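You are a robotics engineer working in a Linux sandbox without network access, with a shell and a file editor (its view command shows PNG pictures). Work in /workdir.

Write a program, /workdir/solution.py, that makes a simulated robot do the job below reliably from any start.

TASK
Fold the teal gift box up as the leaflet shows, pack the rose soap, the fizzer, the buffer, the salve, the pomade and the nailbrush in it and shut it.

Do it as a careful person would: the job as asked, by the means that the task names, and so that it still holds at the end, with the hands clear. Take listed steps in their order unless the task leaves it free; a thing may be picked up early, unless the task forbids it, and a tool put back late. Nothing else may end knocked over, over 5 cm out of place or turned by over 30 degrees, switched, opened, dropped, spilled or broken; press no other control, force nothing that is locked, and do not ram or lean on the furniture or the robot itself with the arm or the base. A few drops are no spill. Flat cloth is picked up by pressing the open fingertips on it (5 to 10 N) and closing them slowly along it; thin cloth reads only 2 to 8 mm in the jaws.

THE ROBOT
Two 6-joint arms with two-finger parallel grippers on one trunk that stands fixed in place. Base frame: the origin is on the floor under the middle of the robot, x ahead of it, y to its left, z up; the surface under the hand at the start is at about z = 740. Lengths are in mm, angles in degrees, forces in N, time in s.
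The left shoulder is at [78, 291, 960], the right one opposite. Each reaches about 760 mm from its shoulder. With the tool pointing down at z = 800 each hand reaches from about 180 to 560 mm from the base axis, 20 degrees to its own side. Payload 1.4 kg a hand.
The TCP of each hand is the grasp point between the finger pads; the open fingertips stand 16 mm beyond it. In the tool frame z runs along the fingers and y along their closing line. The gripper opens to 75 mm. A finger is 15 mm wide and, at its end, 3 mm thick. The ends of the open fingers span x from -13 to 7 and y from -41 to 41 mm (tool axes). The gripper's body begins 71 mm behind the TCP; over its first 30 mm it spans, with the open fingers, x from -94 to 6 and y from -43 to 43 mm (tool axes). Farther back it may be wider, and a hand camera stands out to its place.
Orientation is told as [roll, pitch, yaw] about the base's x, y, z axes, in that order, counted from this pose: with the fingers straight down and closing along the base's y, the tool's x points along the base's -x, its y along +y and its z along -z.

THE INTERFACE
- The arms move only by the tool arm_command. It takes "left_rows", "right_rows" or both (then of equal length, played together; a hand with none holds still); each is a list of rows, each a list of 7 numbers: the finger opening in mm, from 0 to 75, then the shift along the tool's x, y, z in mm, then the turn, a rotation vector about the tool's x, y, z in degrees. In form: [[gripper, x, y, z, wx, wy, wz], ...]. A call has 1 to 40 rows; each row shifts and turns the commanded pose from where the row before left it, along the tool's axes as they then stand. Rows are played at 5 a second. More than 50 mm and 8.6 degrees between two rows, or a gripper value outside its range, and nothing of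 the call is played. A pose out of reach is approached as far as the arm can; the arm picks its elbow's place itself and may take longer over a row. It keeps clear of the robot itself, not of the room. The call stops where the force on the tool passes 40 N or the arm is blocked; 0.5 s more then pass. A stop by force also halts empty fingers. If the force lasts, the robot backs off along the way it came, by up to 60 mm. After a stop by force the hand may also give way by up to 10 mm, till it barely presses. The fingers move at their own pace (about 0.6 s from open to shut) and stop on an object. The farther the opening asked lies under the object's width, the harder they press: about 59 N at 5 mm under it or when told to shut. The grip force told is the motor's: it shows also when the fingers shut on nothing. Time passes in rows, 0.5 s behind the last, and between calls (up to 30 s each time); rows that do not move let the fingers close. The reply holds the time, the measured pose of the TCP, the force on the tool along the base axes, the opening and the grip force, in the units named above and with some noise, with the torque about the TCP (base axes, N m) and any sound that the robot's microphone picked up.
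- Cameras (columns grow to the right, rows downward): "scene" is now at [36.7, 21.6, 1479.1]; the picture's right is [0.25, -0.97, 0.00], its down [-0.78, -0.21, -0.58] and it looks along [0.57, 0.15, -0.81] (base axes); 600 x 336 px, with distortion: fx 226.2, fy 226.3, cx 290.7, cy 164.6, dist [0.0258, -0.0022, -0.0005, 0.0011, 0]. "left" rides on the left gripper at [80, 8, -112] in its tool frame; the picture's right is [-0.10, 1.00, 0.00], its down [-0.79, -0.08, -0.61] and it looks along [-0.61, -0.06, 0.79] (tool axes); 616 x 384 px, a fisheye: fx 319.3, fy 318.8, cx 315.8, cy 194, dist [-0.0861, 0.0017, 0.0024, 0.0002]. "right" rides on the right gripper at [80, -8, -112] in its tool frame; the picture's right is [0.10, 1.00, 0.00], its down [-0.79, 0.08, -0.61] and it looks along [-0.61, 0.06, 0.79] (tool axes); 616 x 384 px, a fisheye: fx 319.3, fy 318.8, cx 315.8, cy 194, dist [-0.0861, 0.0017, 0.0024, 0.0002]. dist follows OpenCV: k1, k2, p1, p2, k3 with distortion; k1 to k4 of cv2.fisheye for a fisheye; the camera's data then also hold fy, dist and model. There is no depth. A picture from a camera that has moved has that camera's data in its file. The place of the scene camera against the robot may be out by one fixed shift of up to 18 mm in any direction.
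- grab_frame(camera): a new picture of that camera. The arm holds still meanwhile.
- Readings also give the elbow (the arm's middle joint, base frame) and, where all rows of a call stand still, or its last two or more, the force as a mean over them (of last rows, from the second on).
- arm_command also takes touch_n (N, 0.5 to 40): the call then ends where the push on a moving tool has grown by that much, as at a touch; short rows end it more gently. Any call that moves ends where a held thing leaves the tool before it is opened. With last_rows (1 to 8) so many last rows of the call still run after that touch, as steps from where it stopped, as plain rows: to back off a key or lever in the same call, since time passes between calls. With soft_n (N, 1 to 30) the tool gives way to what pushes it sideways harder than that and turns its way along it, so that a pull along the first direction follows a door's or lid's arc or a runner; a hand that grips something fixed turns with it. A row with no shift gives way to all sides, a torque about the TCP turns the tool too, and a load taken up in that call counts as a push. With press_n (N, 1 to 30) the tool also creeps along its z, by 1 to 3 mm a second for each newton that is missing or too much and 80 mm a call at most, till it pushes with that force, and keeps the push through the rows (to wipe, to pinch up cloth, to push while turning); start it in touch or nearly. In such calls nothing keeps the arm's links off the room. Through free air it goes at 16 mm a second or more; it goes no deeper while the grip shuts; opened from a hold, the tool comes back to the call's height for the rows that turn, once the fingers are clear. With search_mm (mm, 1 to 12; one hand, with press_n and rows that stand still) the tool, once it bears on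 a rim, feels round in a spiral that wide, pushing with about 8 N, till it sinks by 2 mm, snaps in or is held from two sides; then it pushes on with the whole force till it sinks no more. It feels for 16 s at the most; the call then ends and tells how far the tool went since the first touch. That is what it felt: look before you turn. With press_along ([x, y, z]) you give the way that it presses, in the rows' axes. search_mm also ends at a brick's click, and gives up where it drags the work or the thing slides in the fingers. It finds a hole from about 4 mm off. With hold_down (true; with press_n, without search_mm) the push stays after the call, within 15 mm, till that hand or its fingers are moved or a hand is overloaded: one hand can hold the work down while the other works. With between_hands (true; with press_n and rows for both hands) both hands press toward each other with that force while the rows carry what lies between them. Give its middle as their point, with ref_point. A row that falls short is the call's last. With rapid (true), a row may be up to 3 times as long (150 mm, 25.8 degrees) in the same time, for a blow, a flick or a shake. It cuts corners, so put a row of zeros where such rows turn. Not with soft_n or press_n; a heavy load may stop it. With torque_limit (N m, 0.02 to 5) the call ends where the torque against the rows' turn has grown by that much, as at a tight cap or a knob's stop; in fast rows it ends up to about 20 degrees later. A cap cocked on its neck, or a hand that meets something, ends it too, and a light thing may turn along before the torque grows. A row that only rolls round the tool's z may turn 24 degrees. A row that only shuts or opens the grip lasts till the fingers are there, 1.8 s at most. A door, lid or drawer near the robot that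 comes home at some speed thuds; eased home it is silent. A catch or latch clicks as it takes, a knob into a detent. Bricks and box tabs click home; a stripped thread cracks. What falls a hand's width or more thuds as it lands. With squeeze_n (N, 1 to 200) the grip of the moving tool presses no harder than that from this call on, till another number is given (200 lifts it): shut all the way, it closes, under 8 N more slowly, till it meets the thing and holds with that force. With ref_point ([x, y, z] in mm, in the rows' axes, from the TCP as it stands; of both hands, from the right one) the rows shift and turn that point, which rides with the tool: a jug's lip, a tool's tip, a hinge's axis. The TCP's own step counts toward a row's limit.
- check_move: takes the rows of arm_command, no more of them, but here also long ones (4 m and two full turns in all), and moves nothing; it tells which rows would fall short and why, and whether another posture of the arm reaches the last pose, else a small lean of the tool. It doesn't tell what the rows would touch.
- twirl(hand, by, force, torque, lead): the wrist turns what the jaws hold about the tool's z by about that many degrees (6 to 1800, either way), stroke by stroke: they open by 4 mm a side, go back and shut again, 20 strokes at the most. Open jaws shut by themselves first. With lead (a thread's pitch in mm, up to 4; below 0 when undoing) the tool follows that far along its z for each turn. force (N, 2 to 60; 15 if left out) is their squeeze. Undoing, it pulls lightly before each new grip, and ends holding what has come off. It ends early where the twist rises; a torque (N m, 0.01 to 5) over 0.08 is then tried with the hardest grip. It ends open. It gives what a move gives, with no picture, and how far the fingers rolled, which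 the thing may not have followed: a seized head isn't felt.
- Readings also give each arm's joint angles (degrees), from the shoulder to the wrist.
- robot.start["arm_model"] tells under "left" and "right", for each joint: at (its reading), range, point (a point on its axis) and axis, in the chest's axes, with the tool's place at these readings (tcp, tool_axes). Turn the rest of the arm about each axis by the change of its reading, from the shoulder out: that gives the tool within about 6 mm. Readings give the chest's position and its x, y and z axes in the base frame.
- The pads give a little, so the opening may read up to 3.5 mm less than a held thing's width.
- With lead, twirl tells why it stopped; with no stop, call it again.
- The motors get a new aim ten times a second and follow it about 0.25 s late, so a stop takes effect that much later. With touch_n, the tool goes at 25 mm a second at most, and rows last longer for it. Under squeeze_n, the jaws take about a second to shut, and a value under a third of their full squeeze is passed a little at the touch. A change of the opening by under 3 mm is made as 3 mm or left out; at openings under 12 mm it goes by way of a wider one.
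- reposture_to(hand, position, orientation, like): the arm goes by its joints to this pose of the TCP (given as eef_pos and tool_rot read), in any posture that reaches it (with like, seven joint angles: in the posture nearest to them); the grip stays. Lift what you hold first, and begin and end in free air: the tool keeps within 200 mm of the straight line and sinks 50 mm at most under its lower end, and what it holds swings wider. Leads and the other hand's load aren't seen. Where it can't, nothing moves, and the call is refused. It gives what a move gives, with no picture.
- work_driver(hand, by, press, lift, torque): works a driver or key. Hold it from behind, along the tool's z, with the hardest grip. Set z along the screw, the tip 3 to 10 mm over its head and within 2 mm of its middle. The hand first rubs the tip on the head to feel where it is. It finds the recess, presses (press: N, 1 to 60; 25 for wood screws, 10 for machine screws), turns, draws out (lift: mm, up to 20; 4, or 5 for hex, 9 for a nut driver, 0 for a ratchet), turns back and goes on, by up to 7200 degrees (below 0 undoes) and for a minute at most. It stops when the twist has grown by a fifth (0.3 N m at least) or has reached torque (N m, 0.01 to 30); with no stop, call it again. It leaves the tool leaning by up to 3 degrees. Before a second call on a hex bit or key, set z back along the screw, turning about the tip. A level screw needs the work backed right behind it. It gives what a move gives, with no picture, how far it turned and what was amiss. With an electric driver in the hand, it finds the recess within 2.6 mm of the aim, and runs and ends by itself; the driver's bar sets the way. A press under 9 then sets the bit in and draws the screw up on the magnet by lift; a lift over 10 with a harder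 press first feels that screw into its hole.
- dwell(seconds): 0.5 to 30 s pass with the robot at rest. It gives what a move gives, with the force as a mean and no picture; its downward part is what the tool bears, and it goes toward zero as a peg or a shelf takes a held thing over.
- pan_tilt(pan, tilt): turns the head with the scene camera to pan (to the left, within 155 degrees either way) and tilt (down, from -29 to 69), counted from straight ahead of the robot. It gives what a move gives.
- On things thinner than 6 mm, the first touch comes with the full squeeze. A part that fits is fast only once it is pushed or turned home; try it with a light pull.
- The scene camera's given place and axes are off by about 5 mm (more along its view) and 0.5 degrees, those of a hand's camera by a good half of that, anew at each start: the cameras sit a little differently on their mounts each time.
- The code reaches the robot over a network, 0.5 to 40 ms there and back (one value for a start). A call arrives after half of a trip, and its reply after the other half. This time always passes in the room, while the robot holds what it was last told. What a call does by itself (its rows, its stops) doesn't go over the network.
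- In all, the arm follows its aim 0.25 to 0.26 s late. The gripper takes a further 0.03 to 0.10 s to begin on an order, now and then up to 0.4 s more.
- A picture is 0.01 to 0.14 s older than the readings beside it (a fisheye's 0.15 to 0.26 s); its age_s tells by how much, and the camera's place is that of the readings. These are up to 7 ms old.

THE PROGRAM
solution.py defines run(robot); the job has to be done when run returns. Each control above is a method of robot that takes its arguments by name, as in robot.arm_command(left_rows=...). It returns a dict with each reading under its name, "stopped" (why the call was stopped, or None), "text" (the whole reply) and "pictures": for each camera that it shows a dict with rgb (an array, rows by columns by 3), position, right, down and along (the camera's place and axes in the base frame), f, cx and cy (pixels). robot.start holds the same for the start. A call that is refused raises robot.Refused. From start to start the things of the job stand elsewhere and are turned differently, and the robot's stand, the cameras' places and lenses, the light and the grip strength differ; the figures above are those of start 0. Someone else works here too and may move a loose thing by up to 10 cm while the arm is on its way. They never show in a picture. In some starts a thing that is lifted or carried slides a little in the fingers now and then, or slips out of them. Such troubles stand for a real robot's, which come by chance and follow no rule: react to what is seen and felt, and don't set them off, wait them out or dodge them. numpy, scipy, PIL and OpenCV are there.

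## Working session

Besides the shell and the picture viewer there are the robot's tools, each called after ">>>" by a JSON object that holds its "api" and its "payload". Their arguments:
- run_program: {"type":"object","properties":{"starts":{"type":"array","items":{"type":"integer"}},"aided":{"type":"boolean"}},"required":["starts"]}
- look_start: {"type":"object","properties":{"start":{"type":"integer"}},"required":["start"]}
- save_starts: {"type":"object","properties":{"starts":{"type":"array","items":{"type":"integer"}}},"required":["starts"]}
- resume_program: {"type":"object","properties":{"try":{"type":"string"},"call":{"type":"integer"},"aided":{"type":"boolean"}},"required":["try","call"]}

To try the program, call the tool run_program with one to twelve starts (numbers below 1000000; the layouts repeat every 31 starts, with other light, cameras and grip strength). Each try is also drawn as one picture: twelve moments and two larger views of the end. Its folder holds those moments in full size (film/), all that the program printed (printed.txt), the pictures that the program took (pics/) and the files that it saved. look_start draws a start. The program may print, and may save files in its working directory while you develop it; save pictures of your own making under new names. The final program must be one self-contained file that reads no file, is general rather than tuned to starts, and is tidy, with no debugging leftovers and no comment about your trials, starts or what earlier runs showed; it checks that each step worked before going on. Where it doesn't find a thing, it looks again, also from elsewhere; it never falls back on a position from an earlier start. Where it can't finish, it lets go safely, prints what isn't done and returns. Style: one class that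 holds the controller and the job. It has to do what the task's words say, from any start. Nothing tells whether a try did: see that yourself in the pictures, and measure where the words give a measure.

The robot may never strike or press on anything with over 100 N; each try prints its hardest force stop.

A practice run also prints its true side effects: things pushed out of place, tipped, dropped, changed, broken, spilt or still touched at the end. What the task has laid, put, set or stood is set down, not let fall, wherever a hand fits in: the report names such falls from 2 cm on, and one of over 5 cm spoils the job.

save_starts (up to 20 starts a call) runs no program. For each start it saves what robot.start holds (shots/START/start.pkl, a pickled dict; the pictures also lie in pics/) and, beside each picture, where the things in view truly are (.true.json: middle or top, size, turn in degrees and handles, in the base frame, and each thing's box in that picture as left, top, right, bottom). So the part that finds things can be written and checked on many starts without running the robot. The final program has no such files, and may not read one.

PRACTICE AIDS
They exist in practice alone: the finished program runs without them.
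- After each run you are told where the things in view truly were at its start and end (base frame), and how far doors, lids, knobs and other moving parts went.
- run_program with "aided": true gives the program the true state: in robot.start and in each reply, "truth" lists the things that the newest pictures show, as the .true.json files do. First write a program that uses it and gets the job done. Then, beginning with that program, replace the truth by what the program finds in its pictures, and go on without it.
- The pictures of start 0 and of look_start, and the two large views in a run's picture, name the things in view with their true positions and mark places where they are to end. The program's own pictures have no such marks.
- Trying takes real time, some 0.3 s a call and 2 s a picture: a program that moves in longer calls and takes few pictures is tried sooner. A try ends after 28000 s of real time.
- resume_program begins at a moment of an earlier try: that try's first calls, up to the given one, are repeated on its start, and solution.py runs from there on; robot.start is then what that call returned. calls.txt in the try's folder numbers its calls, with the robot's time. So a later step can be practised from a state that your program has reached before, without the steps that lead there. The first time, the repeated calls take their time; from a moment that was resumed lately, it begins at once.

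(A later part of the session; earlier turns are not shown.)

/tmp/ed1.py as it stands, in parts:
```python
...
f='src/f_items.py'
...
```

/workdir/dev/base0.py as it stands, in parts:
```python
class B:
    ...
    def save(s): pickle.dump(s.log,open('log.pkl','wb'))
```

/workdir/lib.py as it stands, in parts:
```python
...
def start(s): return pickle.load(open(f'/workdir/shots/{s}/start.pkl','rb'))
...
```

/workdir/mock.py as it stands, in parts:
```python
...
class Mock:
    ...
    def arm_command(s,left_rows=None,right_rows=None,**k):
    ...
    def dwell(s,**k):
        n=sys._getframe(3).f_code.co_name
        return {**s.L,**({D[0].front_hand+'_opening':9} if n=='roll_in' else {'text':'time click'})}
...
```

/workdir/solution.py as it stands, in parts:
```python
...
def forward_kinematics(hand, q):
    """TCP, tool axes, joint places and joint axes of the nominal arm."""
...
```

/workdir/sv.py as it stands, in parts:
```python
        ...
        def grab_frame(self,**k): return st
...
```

```bash
cd /workdir && cat build.py; cat src/z_dev.py; cat runs/123_start644/printed.txt; ls runs/123_start650/pics | sed -n 1,200p | tr '\n' ' '
```

```text
"""build.py [run:mark:steps,comma ...] [extra.py]  -> dev solution.py"""
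import sys,glob,pickle,os
src=''.join(open(f).read() for f in sorted(glob.glob('src/[a-x]*.py')))+open('src/z_dev.py').read()
S=[];extra=''
for a in sys.argv[1:]:
    if a.endswith('.py'): extra=open(a).read(); continue
    d,m,steps=a.split(':'); d=sorted(glob.glob(f'runs/{d}*'))[0]; st=pickle.load(open(d+'/marks.pkl','rb'))[m]; print('resume',os.path.basename(d),'call',pickle.loads(st)['n'])
    S.append((st,steps.split(',')))
src+=f"\nRETRY={os.environ.get('RETRY','1')!='0'}\nSTEPS={S[0][1] if S else None}\n{extra}\nSTATE={S[0][0] if S else None!r}\nSTATES={S if len(S)>1 else []!r}\n"
open('solution.py','w').write(src)


import pickle, os, sys, time, traceback
np.set_printoptions(precision=1, suppress=True, linewidth=200)
TRUE = {'left side':'near wall','right side':'far wall','wall top':'rim','lid flap':'flap','left lid wing':'near wing','right lid wing':'far wing'}
QUIET=False
class Spy:
    def __init__(s, r, n): s.r=r; s.start=r.start; s.Refused=r.Refused; s.n=n; s.log=[]; s.seen={}; s.new={}; s.things={}
    def __getattr__(s, k):
        def f(**a):
            o=getattr(s.r,k)(**a); s.n+=1; s.log.append((s.n,k,a,{**o,'pictures':{c:{**p,'rgb':cv2.imencode('.jpg',np.uint8(p['rgb']),[1,97,cv2.IMWRITE_JPEG_SAMPLING_FACTOR,cv2.IMWRITE_JPEG_SAMPLING_FACTOR_444])[1]} for c,p in o['pictures'].items()} if k=='grab_frame' else {}}))
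            ex=[l for l in o['text'].split('\n') if not l.startswith(('time','left_','right_','chest','head','left joints','right joints'))]
            if k=='arm_command' and 'left the tool' in o['text']: print('L',end='')
            elif k in('arm_command','dwell') and [l for l in ex if not l.startswith('stops so far')]: print('  !!',s.n,' | '.join(ex)[:260])
            for t in o.get('truth',[]):
                n=t['name'][14:]; n=TRUE.get(n,n).replace('left','near').replace('right','far')
                if 'now' in t and abs(s.seen.get(n,0)-t['now'])>1.4: s.seen[n]=t['now']; s.new[n]='%.0f'%t['now']
                if 'teal' not in t['name'] and 'centre' in t: s.things[t['name']]=t
                if t['name']=='teal gift box':
                    b=np.array([*t['centre'][:2],t['yaw'],t['tilt']])
                    if abs(b-s.seen.get('box',0)).max()>1.5: s.seen['box']=b; s.new['box']='%g,%g,y%g,t%g'%tuple(b)
            return o
        return f
    def news(s):
        o=' '.join(f'{k}={v}' for k,v in s.new.items()); s.new={}; return o
class Dev(BoxPacker):
    def force(self, hand):
        """The push at the tool's working point, from how far each joint trails its command."""
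        arm = self.arms[hand]
        q = self.joints(hand) + arm.bend
        p, R, places, axes = forward_kinematics(hand, q)
        levers = np.cross(axes, p + R @ arm.point - places) / 1000
        lag = np.degrees(levers) / (JOINT_STIFFNESS * JOINT_FRICTION)[:, None]
        return np.linalg.pinv(lag) @ ((inverse_kinematics(hand, *arm.command) - q) / JOINT_FRICTION)

    def play(s, **o):
        hs=[h for h,a in s.arms.items() if a.queue]
        try: super().play(**o)
        finally:
            f=sys._getframe(1)
            while f.f_code.co_name in('move','reach','hover','lift','settle'): f=f.f_back
            for h in hs:
                a=s.arms[h]
                if not QUIET and a.box is not None and f.f_code.co_name not in('park','feel_command','calibrate_arm','slide_blank'):
                    B=a.box[:3,:3].T; r=lambda v:' '.join('%.0f'%x for x in v)
                    if 'roll' in f.f_locals and f.f_code.co_name in('bend_over','pry'):
                        e=B@(s.pose(h,a.point)[0]-s.pose(h,a.point,a.goal)[0]); print('[%.0f g%.0f f%.0f e%s %s]'%(f.f_locals['roll'],s.opening(h),s.reading[h+'_finger_force'],r(e),' '.join(v for k,v in s.robot.new.items() if k!='box')),end=''); s.robot.new={k:v for k,v in s.robot.new.items() if k=='box'}; continue
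                    if f.f_code.co_name in('pinch','pry','bend_over','fold'): continue
                    print(' .',s.robot.n,f.f_code.co_name+('%.0f'%f.f_locals['now'] if 'now' in f.f_locals else ''),h[0],'at',r(s.in_box(h)),'e',r(B@(s.pose(h,a.point)[0]-s.pose(h,a.point,a.goal)[0])),'F',r(B@s.force(h)),'g%.0f/%.0f f%.0f'%(s.opening(h),a.opening,s.reading[h+'_finger_force']),s.robot.news())
    def scan_creases(s,*a):
        s.fit=BoxPacker.scan_creases(*a); return s.fit
    def let_go(s):
        s.mishap(sys.exc_info()[1]); super().let_go()
    def look(s,h,*c,**k):
        s.fit=None; keep(s,str(s.robot.n))
        try: return super().look(h,*c,**k)
        finally:
            f=s.fit
            if f and not QUIET: print(' look',s.robot.n,h[0],'q%.2f'%f.quality,*['%s~%.0f'%(n,f.angles[n])+'(%.0f)'%s.robot.seen.get(n,0) for n in c],s.robot.news())
            elif f and QUIET==1.5 and (c or f.quality<.8): print('',*['%.0f(%.0f)'%(f.angles[n],s.robot.seen.get(n,0)) for n in c],end='' if f.quality>.8 else '@%dq%.2f'%(s.robot.n,f.quality))
    def find_box(s,*a,**k):
        keep(s,str(s.robot.n))
        try: super().find_box(*a,**k); s.off=s.box[:2,3]-s.robot.seen.get('box',s.box[:2,3])[:2]
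        finally: print(' F%.0f,%.0f/%.0f'%(*s.box[:2,3],np.degrees(np.arctan2(s.box[1,0],s.box[0,0])))+('' if s.fit.quality>.85 else '@%dq%.2f'%(s.robot.n,s.fit.quality)),end='')
    def miss(s,i):
        t=s.robot.things.get(i.name)
        if not t: return '%s@%.0f,%.0f/%.0f'%(i.name[:3],*i.spot,i.yaw)
        m=90 if i.length==i.width else 180
        return '%s%+.0f%+.0f'%(i.name[:3],*(i.spot-t['centre'][:2]-s.off))+('' if i.round else '/%.0f'%((i.yaw-t['yaw']+m/2)%m-m/2))+(' TILT%d'%t['tilt'] if t['tilt']>5 else '')
    off=0
    def mishap(s,e): print('\n MISHAP',s.robot.n,str(e)[:90],[(f.name,f.lineno) for f in traceback.extract_tb(e.__traceback__)[1:] if f.name not in('play','reach','move')][-4:]); MISHAPS.append((s.robot.n,[f.name for f in traceback.extract_tb(e.__traceback__) if f.name not in('play','reach','move','look','grip')][-1]+': '+re.sub(r'stopped in row.*limit','force',str(e))[:24]))
    def find_items(s,*a):
        keep(s,str(s.robot.n)); m=super().find_items(*a)
        print(' items',s.robot.n,'edge%.0f'%s.table.edge,*[s.miss(i) if i not in m else i.name+' MISSING' for i in s.items if not i.packed])
        return m
    def inspect(s,h,i):
        keep(s,str(s.robot.n))
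        try: super().inspect(h,i)
        finally:
            if QUIET is not True: print(' [%d %s %.2f'%(s.robot.n,h[0],LAST[0]),s.miss(i),end=']')
    def touch_down(s,h,*a):
        z=super().touch_down(h,*a)
        if QUIET is not True: print(' z%+.0f'%z,end='')
        return z
    def take(s,h,i,p):
        try: super().take(h,i,p)
        finally:
            if QUIET is not True: print(' p%.0f g%.0f/%d f%.0f'%(np.degrees(np.arcsin(-p.take.R[2,0])),s.opening(h),p.span,s.reading[h+'_finger_force']),end='')
    def give(s,*a):
        try: super().give(*a)
        finally:
            if QUIET is not True: print()
    def rake(s,h,i): print(' RAKE',i.name,i.spot); super().rake(h,i)
    def calibrate_arm(s,h):
        ok=super().calibrate_arm(h); s.misfit=LSQ[0]; print(' cal',ok,(len(s.misfit)-21)//6,'%.1f'%np.mean(s.misfit**2),s.arms[h].cal[[3,6]],end=''); return ok
marks={}; MISHAPS=[]
LAST=[0]; fit_item0=fit_item
def fit_item(*a):
    r=fit_item0(*a); LAST[0]=r[0]; return r
LSQ=[np.zeros(21)]; lsq0=least_squares
def least_squares(*a,**k):
    r=lsq0(*a,**k); LSQ[0]=r.fun; return r
NAMES='calibrate clear_table far_wall near_wall ears inner front lid_edges back_wall pack shut'.split()
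def keep(d,name): marks[name]=pickle.dumps({**{k:v for k,v in d.__dict__.items() if k not in('robot','fit','misfit')},'n':d.robot.n,'items':[SimpleNamespace(**vars(i)) for i in d.items]})
def restore(d,st):
    for h,a in st.pop('arms',{}).items(): d.arms[h].__dict__.update(a.__dict__)
    if 'items' in st:
        for i,o in zip(d.items,st.pop('items')):
            i.__dict__.update({k:v for k,v in vars(o).items() if k in('spot','yaw','packed','seat')})
            if i.packed and not hasattr(i,'seat'): i.seat=place(np.linalg.inv(st['box']),[*i.spot,TABLE])
    d.__dict__.update(st)
def run(robot):
    import contextlib
    if 'mock' in vars(type(robot)) or SHOW: return run0(robot)
    with open('trace.txt','w') as f, contextlib.redirect_stdout(f): run0(robot)
    print(*END,'; '.join('%d %s'%m for m in MISHAPS[:8]))
END=[]; SHOW=False; STATES=[]
def run0(robot):
    global STATE,STEPS
    if STATES: STATE,STEPS=min(STATES,key=lambda e:abs(pickle.loads(e[0])['reading']['time']-robot.start['time'])+abs(np.subtract(pickle.loads(e[0])['reading']['left_eef_pos'],robot.start['left_eef_pos'])).sum())
    st=pickle.loads(STATE) if STATE else {'n':0}
    spy=Spy(robot,st.pop('n')); d=Dev(spy); restore(d,st)
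    try:
        S=dict(zip(NAMES,[f for _,f in d.steps()])); names=STEPS or list(S)
        if names[-1].endswith('+'): names=names[:-1]+list(S)[list(S).index(names[-1][:-1]):]
        for name in names:
            print('\n==',name,spy.n,end='')
            keep(d,name)
            r=(d.attempt(name,S[name]) if RETRY else S[name]()) if name in S else getattr(d,name)() if hasattr(d,name) else globals()[name](d)
            assert r is not False,'gave up'
        keep(d,'end'); print('== end',spy.n); END.append('DONE')
    except Exception as e:
        END.append('FAILED in %s %d %r'%(name,spy.n,e)); print('\nFAILED',spy.n,repr(e),[(f.name,f.lineno) for f in traceback.extract_tb(e.__traceback__)[1:]])
    print('mishaps',MISHAPS)
    print('last',{k:(round(v) if k!='box' else v) for k,v in spy.seen.items()})
    if 'mock' not in vars(type(robot)): pickle.dump(marks,open('marks.pkl','wb')); pickle.dump((robot.start,spy.log),open('log.pkl','wb'))
Could not fold the far wall: stopped in row 5 (right hand): the force on the tool passed its limit at 40 N (the readings are from after the stop); the commanded pose is now the measured one
The box is folded, packed and shut.
000_left.json 000_left.png 000_right.json 000_right.png 000_scene.json 000_scene.png 009_scene.json 009_scene.png 013_left.json 013_left.png 017_left.json 017_left.png 021_left.json 021_left.png 025_left.json 025_left.png 029_left.json 029_left.png 033_left.json 033_left.png 036_left.json 036_left.png 040_left.json 040_left.png 044_left.json 044_left.png 048_left.json 048_left.png 052_left.json 052_left.png 056_left.json 056_left.png 061_scene.json 061_scene.png 065_right.json 065_right.png 069_right.json 069_right.png 073_right.json 073_right.png 076_right.json 076_right.png 080_right.json 080_right.png 084_right.json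 084_right.png 087_right.json 087_right.png 091_right.json 091_right.png 094_right.json 094_right.png 098_right.json 098_right.png 1009_left.json 1009_left.png 1018_left.json 1018_left.png 101_right.json 101_right.png 1021_left.json 1021_left.png 1024_left.json 1024_left.png 1038_left.json 1038_left.png 1047_left.json 1047_left.png 1051_left.json 1051_left.png 105_right.json 105_right.png 1063_left.json 1063_left.png 1074_left.json 1074_left.png 1079_right.json 1079_right.png 1092_right.json 1092_right.png 1100_right.json 1100_right.png 1103_right.json 1103_right.png 110_scene.json 110_scene.png 1116_right.json 1116_right.png 1124_right.json 1124_right.png 1127_right.json 1127_right.png 113_scene.json 113_scene.png 1141_right.json 1141_right.png 1149_right.json 1149_right.png 1154_right.json 1154_right.png 1162_right.json 1162_right.png 1169_right.json 1169_right.png 116_right.json 116_right.png 1183_right.json 1183_right.png 1198_right.json 1198_right.png 1219_right.json 1219_right.png 138_right.json 138_right.png 142_scene.json 142_scene.png 145_left.json 145_left.png 170_left.json 170_left.png 175_scene.json 175_scene.png 178_left.json 178_left.png 203_left.json 203_left.png 208_scene.json 208_scene.png 211_right.json 211_right.png 214_right.json 214_right.png 218_right.json 218_right.png 239_right.json 239_right.png 244_scene.json 244_scene.png 247_scene.json 247_scene.png 251_right.json 251_right.png 255_left.json 255_left.png 269_scene.json 269_scene.png 273_right.json 273_right.png 276_left.json 276_left.png 290_scene.json 290_scene.png 293_right.json 293_right.png 302_right.json 302_right.png 312_right.json 312_right.png 325_right.json 325_right.png 338_right.json 338_right.png 361_right.json 361_right.png 367_scene.json 367_scene.png 371_right.json 371_right.png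 374_left.json 374_left.png 388_scene.json 388_scene.png 392_right.json 392_right.png 404_right.json 404_right.png 416_right.json 416_right.png 442_scene.json 442_scene.png 445_scene.json 445_scene.png 449_right.json 449_right.png 452_left.json 452_left.png 466_scene.json 466_scene.png 470_right.json 470_right.png 491_right.json 491_right.png 499_scene.json 499_scene.png 503_right.json 503_right.png 506_left.json 506_left.png 521_scene.json 521_scene.png 
```

```bash
cd /workdir && cat > probe.py <<'EOF'
import numpy as np
def run(robot):
    s = robot.start
    for k in ("time","stopped","right_eef_pos","right_tool_rot","right_force","right_moment","right_opening","right_finger_force","right_joint angles","right_elbow"):
        print(k, s.get(k))
    o = robot.grab_frame(camera="right")
    o = robot.grab_frame(camera="scene")
    for t in o.get("truth", []):
        if t["name"] == "teal gift box": print(t["centre"], t["yaw"], t["tilt"])
        elif "now" in t and abs(t["now"]) > 3: print(t["name"], t["now"])
EOF
cp probe.py solution.py
```

```text
(no output)
```

>>> {"api": "resume_program", "payload": {"try": "123_start650", "call": 383, "aided": true}}

```text
start 650: the program ran to its end; ended at 709 s after 2 calls; force stops 0; side effects: gift is still touched; gift left side is still touched; picture: runs/124_start650/film.png
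truly, at the start (base frame, mm): teal gift box middle [328.0, -76.0, 741.0], turned 29.0 degrees; rose soap middle [327.0, -360.0, 750.0], turned 6.0 degrees; teal gift box inside top [327.0, -74.0, 743.0], turned 29.0 degrees; fizzer middle [580.0, -359.0, 750.0], turned -53.0 degrees; buffer middle [447.0, 211.0, 750.0], turned 110.0 degrees; salve middle [231.0, -329.0, 749.0], turned -160.0 degrees; pomade middle [405.0, 289.0, 749.0], turned 28.0 degrees; nailbrush middle [440.0, 395.0, 750.0], turned 18.0 degrees; teal gift box left front ear middle [275.0, -229.0, 741.0], turned to -0.0 degrees (shut 90.0, open 0.0); teal gift box wall top middle [394.0, -193.0, 741.0], turned to -0.0 degrees (shut 90.0, open 0.0); teal gift box inner wall middle [407.0, -217.0, 741.0], turned to -0.0 degrees (shut 90.0, open 0.0); teal gift box front wall middle [380.0, -168.0, 741.0], turned to -0.0 degrees (shut 90.0, open 0.0); teal gift box left side middle [222.0, -135.0, 741.0], turned to 0.0 degrees (shut 90.0, open 0.0); teal gift box right front ear middle [486.0, -110.0, 741.0], turned to -0.0 degrees (shut 90.0, open 0.0); teal gift box right side middle [434.0, -16.0, 741.0], turned to 0.0 degrees (shut 90.0, open 0.0); teal gift box left back ear middle [171.0, -43.0, 741.0], turned to 0.0 degrees (shut 90.0, open 0.0)
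truly, at the end (base frame, mm): teal gift box middle [385.0, -35.0, 741.0], turned -2.0 degrees; rose soap middle [326.0, -360.0, 750.0], turned 6.0 degrees; teal gift box inside top [385.0, -33.0, 743.0], turned -2.0 degrees; fizzer middle [450.0, -291.0, 750.0], turned -90.0 degrees; buffer middle [348.0, 375.0, 750.0], turned 180.0 degrees; pomade middle [517.0, 307.0, 749.0], turned 28.0 degrees; nailbrush middle [440.0, 395.0, 750.0], turned 18.0 degrees; teal gift box left side middle [300.0, -31.0, 764.0], turned to 116.5 degrees (shut 90.0, open 0.0); teal gift box left front ear middle [295.0, -139.0, 763.0], turned to 0.0 degrees (shut 90.0, open 0.0); teal gift box front wall middle [381.0, -141.0, 742.0], turned to 0.0 degrees (shut 90.0, open 0.0); teal gift box left back ear middle [304.0, 74.0, 763.0], turned to 0.0 degrees (shut 90.0, open 0.0); teal gift box wall top middle [380.0, -169.0, 742.0], turned to -0.0 degrees (shut 90.0, open 0.0); teal gift box back wall middle [389.0, 72.0, 741.0], turned to 0.0 degrees (shut 90.0, open 0.0); teal gift box inner wall middle [379.0, -196.0, 742.0], turned to -0.0 degrees (shut 90.0, open 0.0); teal gift box right side middle [486.0, -39.0, 766.0], turned to 79.7 degrees (shut 90.0, open 0.0); teal gift box right front ear middle [482.0, -146.0, 766.0], turned to 0.0 degrees (shut 90.0, open 0.0)
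truly, parts that move: teal gift box left front ear turns from 90 (shut) to 0 (open) degrees: -0 at the start, -0 to -0 on the way, 0 at the end; teal gift box wall top turns from 90 (shut) to 0 (open) degrees: -0 at the start, -0.1 to -0 on the way, -0 at the end; teal gift box inner wall turns from 90 (shut) to 0 (open) degrees: -0 at the start, -0 to -0 on the way, -0 at the end; teal gift box front wall turns from 90 (shut) to 0 (open) degrees: -0 at the start, -0 to 0.2 on the way, 0 at the end; teal gift box left side turns from 90 (shut) to 0 (open) degrees: 0 at the start, 0 to 116.5 on the way, 116.5 at the end; teal gift box right front ear turns from 90 (shut) to 0 (open) degrees: -0 at the start, -13.4 to 0.2 on the way, 0 at the end; teal gift box right side turns from 90 (shut) to 0 (open) degrees: 0 at the start, -0.1 to 141.2 on the way, 79.7 at the end; teal gift box left back ear turns from 90 (shut) to 0 (open) degrees: 0 at the start, 0 to 0 on the way, 0 at the end
time 709.2
stopped None
right_eef_pos [315.1, -35.2, 747.1]
right_tool_rot [34.5, -4.5, 88.4]
right_force [-2.7, -1.9, 21.4]
right_moment [-0.22, 0.01, -0.08]
right_opening 28.3
right_finger_force 0.1
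right_joint angles [40.1, 66.6, 0.0, 63.1, 75.1, 64.8, -55.3]
right_elbow [261.0, -130.9, 1064.8]
[385.0, -35.0, 741.0] -2.0 0
teal gift box left side 116.5
teal gift box right side 79.7
```

>>> {"api": "resume_program", "payload": {"try": "123_start650", "call": 384, "aided": true}}

```text
start 650: the program ran to its end; ended at 710 s after 2 calls; force stops 1, the hardest at 63 N; side effects: gift is still touched; gift left side is still touched; picture: runs/125_start650/film.png
truly, at the start (base frame, mm): teal gift box middle [328.0, -76.0, 741.0], turned 29.0 degrees; rose soap middle [327.0, -360.0, 750.0], turned 6.0 degrees; teal gift box inside top [327.0, -74.0, 743.0], turned 29.0 degrees; fizzer middle [580.0, -359.0, 750.0], turned -53.0 degrees; buffer middle [447.0, 211.0, 750.0], turned 110.0 degrees; salve middle [231.0, -329.0, 749.0], turned -160.0 degrees; pomade middle [405.0, 289.0, 749.0], turned 28.0 degrees; nailbrush middle [440.0, 395.0, 750.0], turned 18.0 degrees; teal gift box left front ear middle [275.0, -229.0, 741.0], turned to -0.0 degrees (shut 90.0, open 0.0); teal gift box wall top middle [394.0, -193.0, 741.0], turned to -0.0 degrees (shut 90.0, open 0.0); teal gift box inner wall middle [407.0, -217.0, 741.0], turned to -0.0 degrees (shut 90.0, open 0.0); teal gift box front wall middle [380.0, -168.0, 741.0], turned to -0.0 degrees (shut 90.0, open 0.0); teal gift box left side middle [222.0, -135.0, 741.0], turned to 0.0 degrees (shut 90.0, open 0.0); teal gift box right front ear middle [486.0, -110.0, 741.0], turned to -0.0 degrees (shut 90.0, open 0.0); teal gift box right side middle [434.0, -16.0, 741.0], turned to 0.0 degrees (shut 90.0, open 0.0); teal gift box left back ear middle [171.0, -43.0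, 741.0], turned to 0.0 degrees (shut 90.0, open 0.0)
truly, at the end (base frame, mm): teal gift box middle [393.0, -30.0, 741.0], turned -3.0 degrees; rose soap middle [326.0, -360.0, 750.0], turned 6.0 degrees; teal gift box inside top [393.0, -28.0, 743.0], turned -3.0 degrees; buffer middle [348.0, 375.0, 750.0], turned 180.0 degrees; pomade middle [517.0, 307.0, 749.0], turned 28.0 degrees; nailbrush middle [440.0, 395.0, 750.0], turned 18.0 degrees; teal gift box left side middle [308.0, -25.0, 763.0], turned to 117.7 degrees (shut 90.0, open 0.0); teal gift box left front ear middle [301.0, -132.0, 763.0], turned to -0.0 degrees (shut 90.0, open 0.0); teal gift box front wall middle [386.0, -136.0, 742.0], turned to 0.1 degrees (shut 90.0, open 0.0); teal gift box left back ear middle [314.0, 80.0, 763.0], turned to 0.0 degrees (shut 90.0, open 0.0); teal gift box wall top middle [385.0, -164.0, 742.0], turned to -0.0 degrees (shut 90.0, open 0.0); teal gift box back wall middle [399.0, 76.0, 741.0], turned to 0.0 degrees (shut 90.0, open 0.0); teal gift box inner wall middle [383.0, -191.0, 742.0], turned to -0.0 degrees (shut 90.0, open 0.0); teal gift box right side middle [494.0, -36.0, 766.0], turned to 79.6 degrees (shut 90.0, open 0.0); teal gift box right back ear middle [500.0, 69.0, 766.0], turned to 0.0 degrees (shut 90.0, open 0.0); teal gift box left lid wing middle [295.0, 187.0, 742.0], turned to 0.0 degrees (shut 90.0, open 0.0)
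truly, parts that move: teal gift box left front ear turns from 90 (shut) to 0 (open) degrees: -0 at the start, -0 to -0 on the way, -0 at the end; teal gift box wall top turns from 90 (shut) to 0 (open) degrees: -0 at the start, -0 to -0 on the way, -0 at the end; teal gift box inner wall turns from 90 (shut) to 0 (open) degrees: -0 at the start, -0 to -0 on the way, -0 at the end; teal gift box front wall turns from 90 (shut) to 0 (open) degrees: -0 at the start, -0 to 0.1 on the way, 0.1 at the end; teal gift box left side turns from 90 (shut) to 0 (open) degrees: 0 at the start, 0 to 117.7 on the way, 117.7 at the end; teal gift box right front ear turns from 90 (shut) to 0 (open) degrees: -0 at the start, -0 to -0 on the way, 0 at the end; teal gift box right side turns from 90 (shut) to 0 (open) degrees: 0 at the start, 0 to 79.7 on the way, 79.6 at the end; teal gift box left back ear turns from 90 (shut) to 0 (open) degrees: 0 at the start, 0 to 0 on the way, 0 at the end
time 710.3
stopped stopped in row 2 (right hand): the force on the tool passed its limit at 63 N (the readings are from after the stop); the commanded pose is now the measured one
right_eef_pos [322.5, -29.0, 752.8]
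right_tool_rot [35.8, -4.8, 85.7]
right_force [4.8, 4.5, 4.2]
right_moment [0.05, -0.23, 0.02]
right_opening 26.9
right_finger_force 0.7
right_joint angles [39.3, 68.8, 0.0, 57.6, 78.5, 63.1, -54.0]
right_elbow [266.0, -130.9, 1054.8]
[393.0, -30.0, 741.0] -3.0 0
teal gift box left side 117.7
teal gift box right side 79.6
```

```bash
cd /workdir && ls runs/124_start650/film runs/124_start650/pics | tail -30; python3 - <<'EOF'
from PIL import Image
import glob
ims=[]
for r in ('124','125'):
    fs=sorted(glob.glob(f'runs/{r}_start650/pics/*.png'),key=lambda f:int(f.split('/')[-1].split('_')[0]))[-2:]
    print(fs); ims.append([Image.open(f) for f in fs])
W=Image.new('RGB',(1232,768))
for j,row in enumerate(ims):
    for i,im in enumerate(row): W.paste(im,(616*i,384*j))
W.save('v/p124.png')
EOF
```

```text
runs/124_start650/film:
00_0s.png
01_28s.png
02_67s.png
03_98s.png
04_128s.png
05_171s.png
06_240s.png
07_301s.png
08_377s.png
09_473s.png
10_653s.png
11_709s.png

runs/124_start650/pics:
432_right.json
432_right.png
433_scene.json
433_scene.png
['runs/124_start650/pics/432_right.png', 'runs/124_start650/pics/433_scene.png']
['runs/125_start650/pics/434_right.png', 'runs/125_start650/pics/435_scene.png']
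```

View /workdir/v/p124.png

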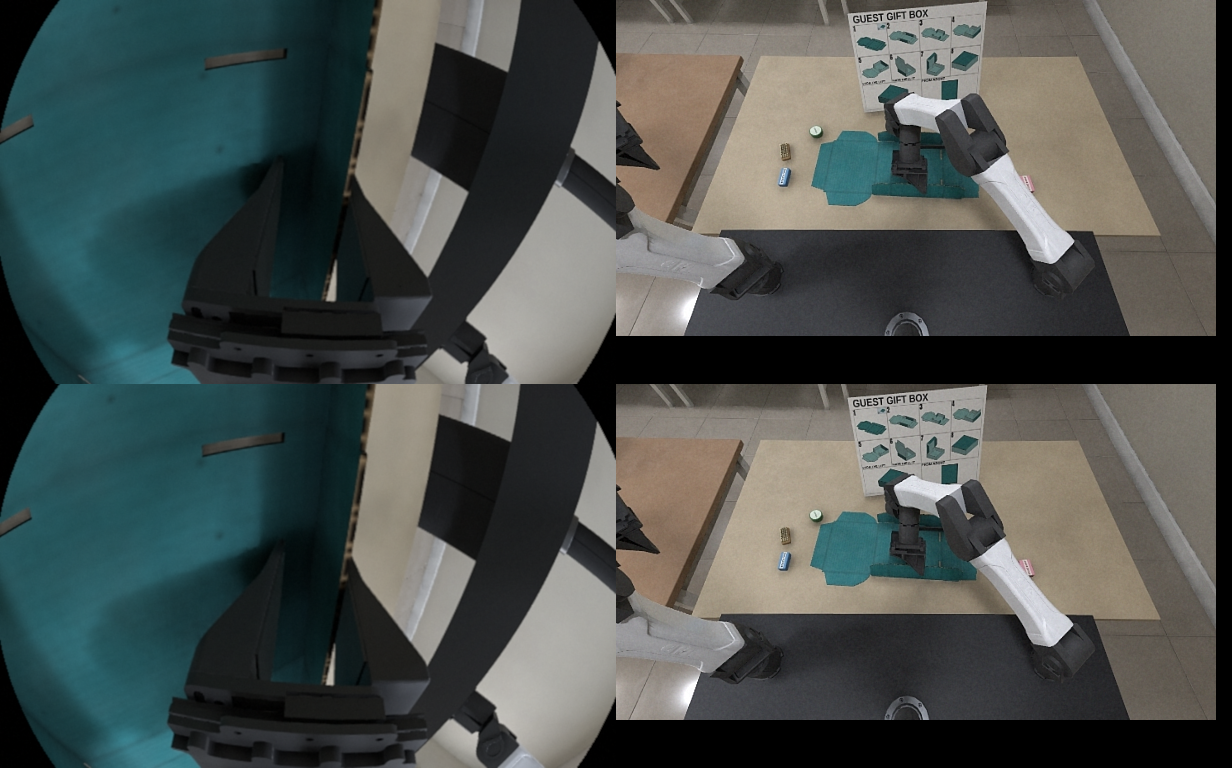

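```bash
cd /workdir && cat > probe.py <<'EOF'
import numpy as np
def show(o):
    print(o["right_eef_pos"], o["right_tool_rot"], "F", o["right_force"], "g", o["right_opening"], o["right_finger_force"], (o["stopped"] or "")[:100])
def run(robot):
    gap = robot.start["right_opening"]
    for k in range(5):
        asked = 28.3 - 3.2 * (k + 1)
        o = robot.arm_command(right_rows=[[asked, 0, -1.4, 0, -2.0, 0, 0]], ref_point=[0, -gap / 2 - 1, 16], squeeze_n=13.0)
        show(o); gap = o["right_opening"]
        if o["stopped"]: break
    o = robot.dwell(seconds=1); show(o)
EOF
cp probe.py solution.py
```

```text
(no output)
```

>>> {"api": "resume_program", "payload": {"try": "123_start650", "call": 383, "aided": true}}

```text
start 650: the program ran to its end; ended at 713 s after 3 calls; force stops 1, the hardest at 42 N; side effects: gift is still touched; gift left side is still touched; picture: runs/126_start650/film.png
truly, at the start (base frame, mm): teal gift box middle [328.0, -76.0, 741.0], turned 29.0 degrees; rose soap middle [327.0, -360.0, 750.0], turned 6.0 degrees; teal gift box inside top [327.0, -74.0, 743.0], turned 29.0 degrees; fizzer middle [580.0, -359.0, 750.0], turned -53.0 degrees; buffer middle [447.0, 211.0, 750.0], turned 110.0 degrees; salve middle [231.0, -329.0, 749.0], turned -160.0 degrees; pomade middle [405.0, 289.0, 749.0], turned 28.0 degrees; nailbrush middle [440.0, 395.0, 750.0], turned 18.0 degrees; teal gift box left front ear middle [275.0, -229.0, 741.0], turned to -0.0 degrees (shut 90.0, open 0.0); teal gift box wall top middle [394.0, -193.0, 741.0], turned to -0.0 degrees (shut 90.0, open 0.0); teal gift box inner wall middle [407.0, -217.0, 741.0], turned to -0.0 degrees (shut 90.0, open 0.0); teal gift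 box front wall middle [380.0, -168.0, 741.0], turned to -0.0 degrees (shut 90.0, open 0.0); teal gift box left side middle [222.0, -135.0, 741.0], turned to 0.0 degrees (shut 90.0, open 0.0); teal gift box right front ear middle [486.0, -110.0, 741.0], turned to -0.0 degrees (shut 90.0, open 0.0); teal gift box right side middle [434.0, -16.0, 741.0], turned to 0.0 degrees (shut 90.0, open 0.0); teal gift box left back ear middle [171.0, -43.0, 741.0], turned to 0.0 degrees (shut 90.0, open 0.0)
truly, at the end (base frame, mm): teal gift box middle [389.0, -32.0, 741.0], turned -3.0 degrees; rose soap middle [326.0, -360.0, 750.0], turned 6.0 degrees; teal gift box inside top [389.0, -30.0, 743.0], turned -3.0 degrees; buffer middle [348.0, 375.0, 750.0], turned 180.0 degrees; pomade middle [517.0, 307.0, 749.0], turned 28.0 degrees; nailbrush middle [440.0, 395.0, 750.0], turned 18.0 degrees; teal gift box left side middle [307.0, -28.0, 762.0], turned to 125.1 degrees (shut 90.0, open 0.0); teal gift box left front ear middle [301.0, -135.0, 762.0], turned to 0.0 degrees (shut 90.0, open 0.0); teal gift box front wall middle [384.0, -138.0, 742.0], turned to 0.1 degrees (shut 90.0, open 0.0); teal gift box left back ear middle [312.0, 78.0, 762.0], turned to 0.0 degrees (shut 90.0, open 0.0); teal gift box wall top middle [382.0, -166.0, 742.0], turned to -0.0 degrees (shut 90.0, open 0.0); teal gift box back wall middle [394.0, 74.0, 741.0], turned to -0.0 degrees (shut 90.0, open 0.0); teal gift box inner wall middle [381.0, -193.0, 742.0], turned to -0.0 degrees (shut 90.0, open 0.0); teal gift box right side middle [490.0, -37.0, 766.0], turned to 79.7 degrees (shut 90.0, open 0.0); teal gift box right back ear middle [495.0, 69.0, 766.0], turned to 0.0 degrees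 (shut 90.0, open 0.0); teal gift box left lid wing middle [288.0, 184.0, 742.0], turned to 0.0 degrees (shut 90.0, open 0.0)
truly, parts that move: teal gift box left front ear turns from 90 (shut) to 0 (open) degrees: -0 at the start, -0 to -0 on the way, 0 at the end; teal gift box wall top turns from 90 (shut) to 0 (open) degrees: -0 at the start, -0 to -0 on the way, -0 at the end; teal gift box inner wall turns from 90 (shut) to 0 (open) degrees: -0 at the start, -0 to -0 on the way, -0 at the end; teal gift box front wall turns from 90 (shut) to 0 (open) degrees: -0 at the start, -0 to 0.1 on the way, 0.1 at the end; teal gift box left side turns from 90 (shut) to 0 (open) degrees: 0 at the start, 0 to 125.1 on the way, 125.1 at the end; teal gift box right front ear turns from 90 (shut) to 0 (open) degrees: -0 at the start, -0 to -0 on the way, 0 at the end; teal gift box right side turns from 90 (shut) to 0 (open) degrees: 0 at the start, 0 to 79.7 on the way, 79.7 at the end; teal gift box left back ear turns from 90 (shut) to 0 (open) degrees: 0 at the start, 0 to 0 on the way, 0 at the end
[318.2, -35.3, 745.4] [35.8, -4.7, 88.3] F [-14.5, -10.8, 24.3] g 23.8 0.0 
[320.9, -31.2, 750.7] [35.9, -4.2, 86.1] F [2.2, 1.9, 4.9] g 21.3 0.1 stopped in row 1 (right hand): the force on the tool passed its limit at 42 N (the readings are from
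[321.1, -31.3, 750.7] [35.8, -4.3, 86.2] F [1.3, 0.6, 4.4] g 21.3 0.1
```

```bash
cd /workdir && cat > probe.py <<'EOF'
import numpy as np
def show(o):
    print(o["right_eef_pos"], o["right_tool_rot"], "F", o["right_force"], "M", o["right_moment"], "g", o["right_opening"], o["right_joint angles"], (o["stopped"] or "")[60:90])
def run(robot):
    gap = robot.start["right_opening"]; show(robot.start)
    for k in range(5):
        o = robot.arm_command(right_rows=[[28.3, 0, 0, 0, -0.7, 0, 0]], ref_point=[0, -gap / 2 - 1, 16], squeeze_n=13.0)
        show(o)
        if o["stopped"] or np.linalg.norm(o["right_force"]) > 33: break
    o = robot.dwell(seconds=1); show(o)
    o = robot.grab_frame(camera="left")
    o = robot.grab_frame(camera="scene")
    print([(t["name"], t.get("centre"), t.get("size")) for t in o["truth"] if "teal" not in t["name"]][6:])
EOF
cp probe.py solution.py
```

```text
(no output)
```

>>> {"api": "resume_program", "payload": {"try": "123_start650", "call": 383, "aided": true}}

```text
start 650: the program ran to its end; ended at 713 s after 6 calls; force stops 0; side effects: gift is still touched; gift left side is still touched; picture: runs/127_start650/film.png
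truly, at the start (base frame, mm): teal gift box middle [328.0, -76.0, 741.0], turned 29.0 degrees; rose soap middle [327.0, -360.0, 750.0], turned 6.0 degrees; teal gift box inside top [327.0, -74.0, 743.0], turned 29.0 degrees; fizzer middle [580.0, -359.0, 750.0], turned -53.0 degrees; buffer middle [447.0, 211.0, 750.0], turned 110.0 degrees; salve middle [231.0, -329.0, 749.0], turned -160.0 degrees; pomade middle [405.0, 289.0, 749.0], turned 28.0 degrees; nailbrush middle [440.0, 395.0, 750.0], turned 18.0 degrees; teal gift box left front ear middle [275.0, -229.0, 741.0], turned to -0.0 degrees (shut 90.0, open 0.0); teal gift box wall top middle [394.0, -193.0, 741.0], turned to -0.0 degrees (shut 90.0, open 0.0); teal gift box inner wall middle [407.0, -217.0, 741.0], turned to -0.0 degrees (shut 90.0, open 0.0); teal gift box front wall middle [380.0, -168.0, 741.0], turned to -0.0 degrees (shut 90.0, open 0.0); teal gift box left side middle [222.0, -135.0, 741.0], turned to 0.0 degrees (shut 90.0, open 0.0); teal gift box right front ear middle [486.0, -110.0, 741.0], turned to -0.0 degrees (shut 90.0, open 0.0); teal gift box right side middle [434.0, -16.0, 741.0], turned to 0.0 degrees (shut 90.0, open 0.0); teal gift box left back ear middle [171.0, -43.0, 741.0], turned to 0.0 degrees (shut 90.0, open 0.0)
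truly, at the end (base frame, mm): teal gift box middle [385.0, -35.0, 741.0], turned -2.0 degrees; rose soap middle [326.0, -360.0, 750.0], turned 6.0 degrees; teal gift box inside top [385.0, -33.0, 743.0], turned -2.0 degrees; buffer middle [348.0, 375.0, 750.0], turned 180.0 degrees; pomade middle [517.0, 307.0, 749.0], turned 28.0 degrees; nailbrush middle [440.0, 395.0, 750.0], turned 18.0 degrees; teal gift box left side middle [301.0, -31.0, 763.0], turned to 118.8 degrees (shut 90.0, open 0.0); teal gift box left front ear middle [296.0, -139.0, 763.0], turned to 0.0 degrees (shut 90.0, open 0.0); teal gift box front wall middle [381.0, -141.0, 742.0], turned to 0.0 degrees (shut 90.0, open 0.0); teal gift box left back ear middle [305.0, 74.0, 763.0], turned to 0.0 degrees (shut 90.0, open 0.0); teal gift box wall top middle [380.0, -169.0, 742.0], turned to -0.0 degrees (shut 90.0, open 0.0); teal gift box back wall middle [389.0, 72.0, 741.0], turned to 0.0 degrees (shut 90.0, open 0.0); teal gift box inner wall middle [379.0, -196.0, 742.0], turned to -0.0 degrees (shut 90.0, open 0.0); teal gift box right side middle [486.0, -39.0, 766.0], turned to 79.7 degrees (shut 90.0, open 0.0); teal gift box right back ear middle [490.0, 67.0, 766.0], turned to 0.0 degrees (shut 90.0, open 0.0); teal gift box left lid wing middle [283.0, 180.0, 742.0], turned to 0.0 degrees (shut 90.0, open 0.0)
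truly, parts that move: teal gift box left front ear turns from 90 (shut) to 0 (open) degrees: -0 at the start, -0 to -0 on the way, 0 at the end; teal gift box wall top turns from 90 (shut) to 0 (open) degrees: -0 at the start, -0 to -0 on the way, -0 at the end; teal gift box inner wall turns from 90 (shut) to 0 (open) degrees: -0 at the start, -0 to -0 on the way, -0 at the end; teal gift box front wall turns from 90 (shut) to 0 (open) degrees: -0 at the start, -0 to -0 on the way, 0 at the end; teal gift box left side turns from 90 (shut) to 0 (open) degrees: 0 at the start, 0 to 118.8 on the way, 118.8 at the end; teal gift box right front ear turns from 90 (shut) to 0 (open) degrees: -0 at the start, -0 to -0 on the way, 0 at the end; teal gift box right side turns from 90 (shut) to 0 (open) degrees: 0 at the start, 0 to 79.7 on the way, 79.7 at the end; teal gift box left back ear turns from 90 (shut) to 0 (open) degrees: 0 at the start, 0 to 0 on the way, 0 at the end
[315.1, -35.2, 747.1] [34.5, -4.5, 88.4] F [-2.7, -1.9, 21.4] M [-0.22, 0.01, -0.08] g 28.3 [40.1, 66.6, 0.0, 63.1, 75.1, 64.8, -55.3] 
[315.4, -35.2, 747.0] [35.0, -4.6, 88.4] F [-3.6, -1.8, 20.1] M [-0.26, 0.01, -0.09] g 28.3 [40.0, 67.2, 0.0, 62.2, 75.9, 64.5, -55.7] 
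[317.0, -35.5, 746.7] [35.8, -4.4, 88.3] F [-7.6, -6.4, 22.4] M [0.37, -0.69, -0.03] g 27.6 [39.7, 68.5, 0.0, 60.1, 77.6, 64.3, -56.0] 
[317.6, -35.4, 746.4] [35.8, -4.3, 88.0] F [-17.9, -15.1, 25.6] M [1.36, -1.7, 0.27] g 26.9 [39.6, 68.7, 0.0, 59.8, 77.7, 64.3, -55.8] 
[317.7, -35.4, 746.4] [35.8, -4.2, 87.9] F [-17.8, -13.1, 26.0] M [1.12, -1.54, 0.2] g 26.9 [39.6, 68.7, 0.0, 59.8, 77.7, 64.3, -55.7] 
[]
```

```bash
cd /workdir && cp final_v1.py solution.py && python3 - <<'EOF'
import numpy as np, final_v1 as S
np.set_printoptions(precision=2,suppress=True)
q=np.array([39.6,68.7,59.8,77.7,64.3,-55.8])
p,R,pl,ax=S.forward_kinematics('right',q)
print(p); print(pl)
for F,M in (([-2.7,-1.9,21.4],[-0.22,0.01,-0.08]),([-3.6,-1.8,20.1],[-0.26,0.01,-0.09]),([-7.6,-6.4,22.4],[0.37,-0.69,-0.03]),([-17.9,-15.1,25.6],[1.36,-1.7,0.27]),([-17.8,-13.1,26.0],[1.12,-1.54,0.2])):
    print(np.cross(ax,p-pl)@np.array(F)/1000+ax@np.array(M))
EOF
cat replay.py | head -30; ls runs/*/log.pkl | wc -l
```

```text
[317.83 -35.73 746.43]
[[  60.   -300.    960.  ]
 [  75.41 -287.25  960.  ]
 [ 264.93 -130.47 1055.9 ]
 [ 441.42   15.54  950.35]
 [ 416.28   -5.26  884.04]
 [ 416.28   -5.26  884.04]]
[ 0.14 -6.58 -1.    3.56 -0.63  0.84]
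[ 0.4  -5.97 -0.65  3.54 -0.66  0.87]
[ 0.33 -6.42  0.04  4.12 -0.48  0.6 ]
[ 1.11 -6.06  2.48  5.87 -0.31  0.16]
[ 1.53 -6.21  2.3   5.92 -0.55  0.37]
"""offline helpers on the real source: load(run) -> (start, log); Replay robot gives logged replies in order"""
import glob,pickle,sys
exec(''.join(open(f).read() for f in sorted(glob.glob('/workdir/src/[a-z]*.py'))))
STATE=None;STEPS=None;RETRY=False
def rundir(n): return sorted(glob.glob(f"/workdir/runs/{n}*"))[0]
def load(n):
    start,log=pickle.load(open(rundir(n)+'/log.pkl','rb'))
    for l in log:
        for p in l[3].get('pictures',{}).values():
            if p['rgb'].ndim<3: p['rgb']=cv2.imdecode(p['rgb'],1)
    return start,log
def mark(n,m): return pickle.loads(pickle.load(open(rundir(n)+'/marks.pkl','rb'))[m])
class Replay:
    mock=True
    class Refused(Exception): pass
    def __init__(s,n,at=0):
        s.start,s.log=load(n); s.i=0; s.seek(at)
    def seek(s,at): s.i=next((i for i,l in enumerate(s.log) if l[0]>at),0)
    def __getattr__(s,k):
        def f(**a):
            j=next(i for i in range(s.i,len(s.log)) if s.log[i][1]=='grab_frame')
            if k=='grab_frame': s.i=j+1; return s.log[j][3]
            return s.log[j-1][3]
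        return f
def view_at(d,r,call):
    r.seek(call-1); cam=r.log[r.i][2]['camera']; d.robot=r; return d.snap(cam)
def draw(view,box,angles,reach=3,sc=1.5):
    im=cv2.resize(np.uint8(view.rgb[...,::-1]),None,fx=sc,fy=sc,interpolation=cv2.INTER_CUBIC)
    P,A,O,F=outline(view,panel_frames(box,angles))
    if len(P):
219
```

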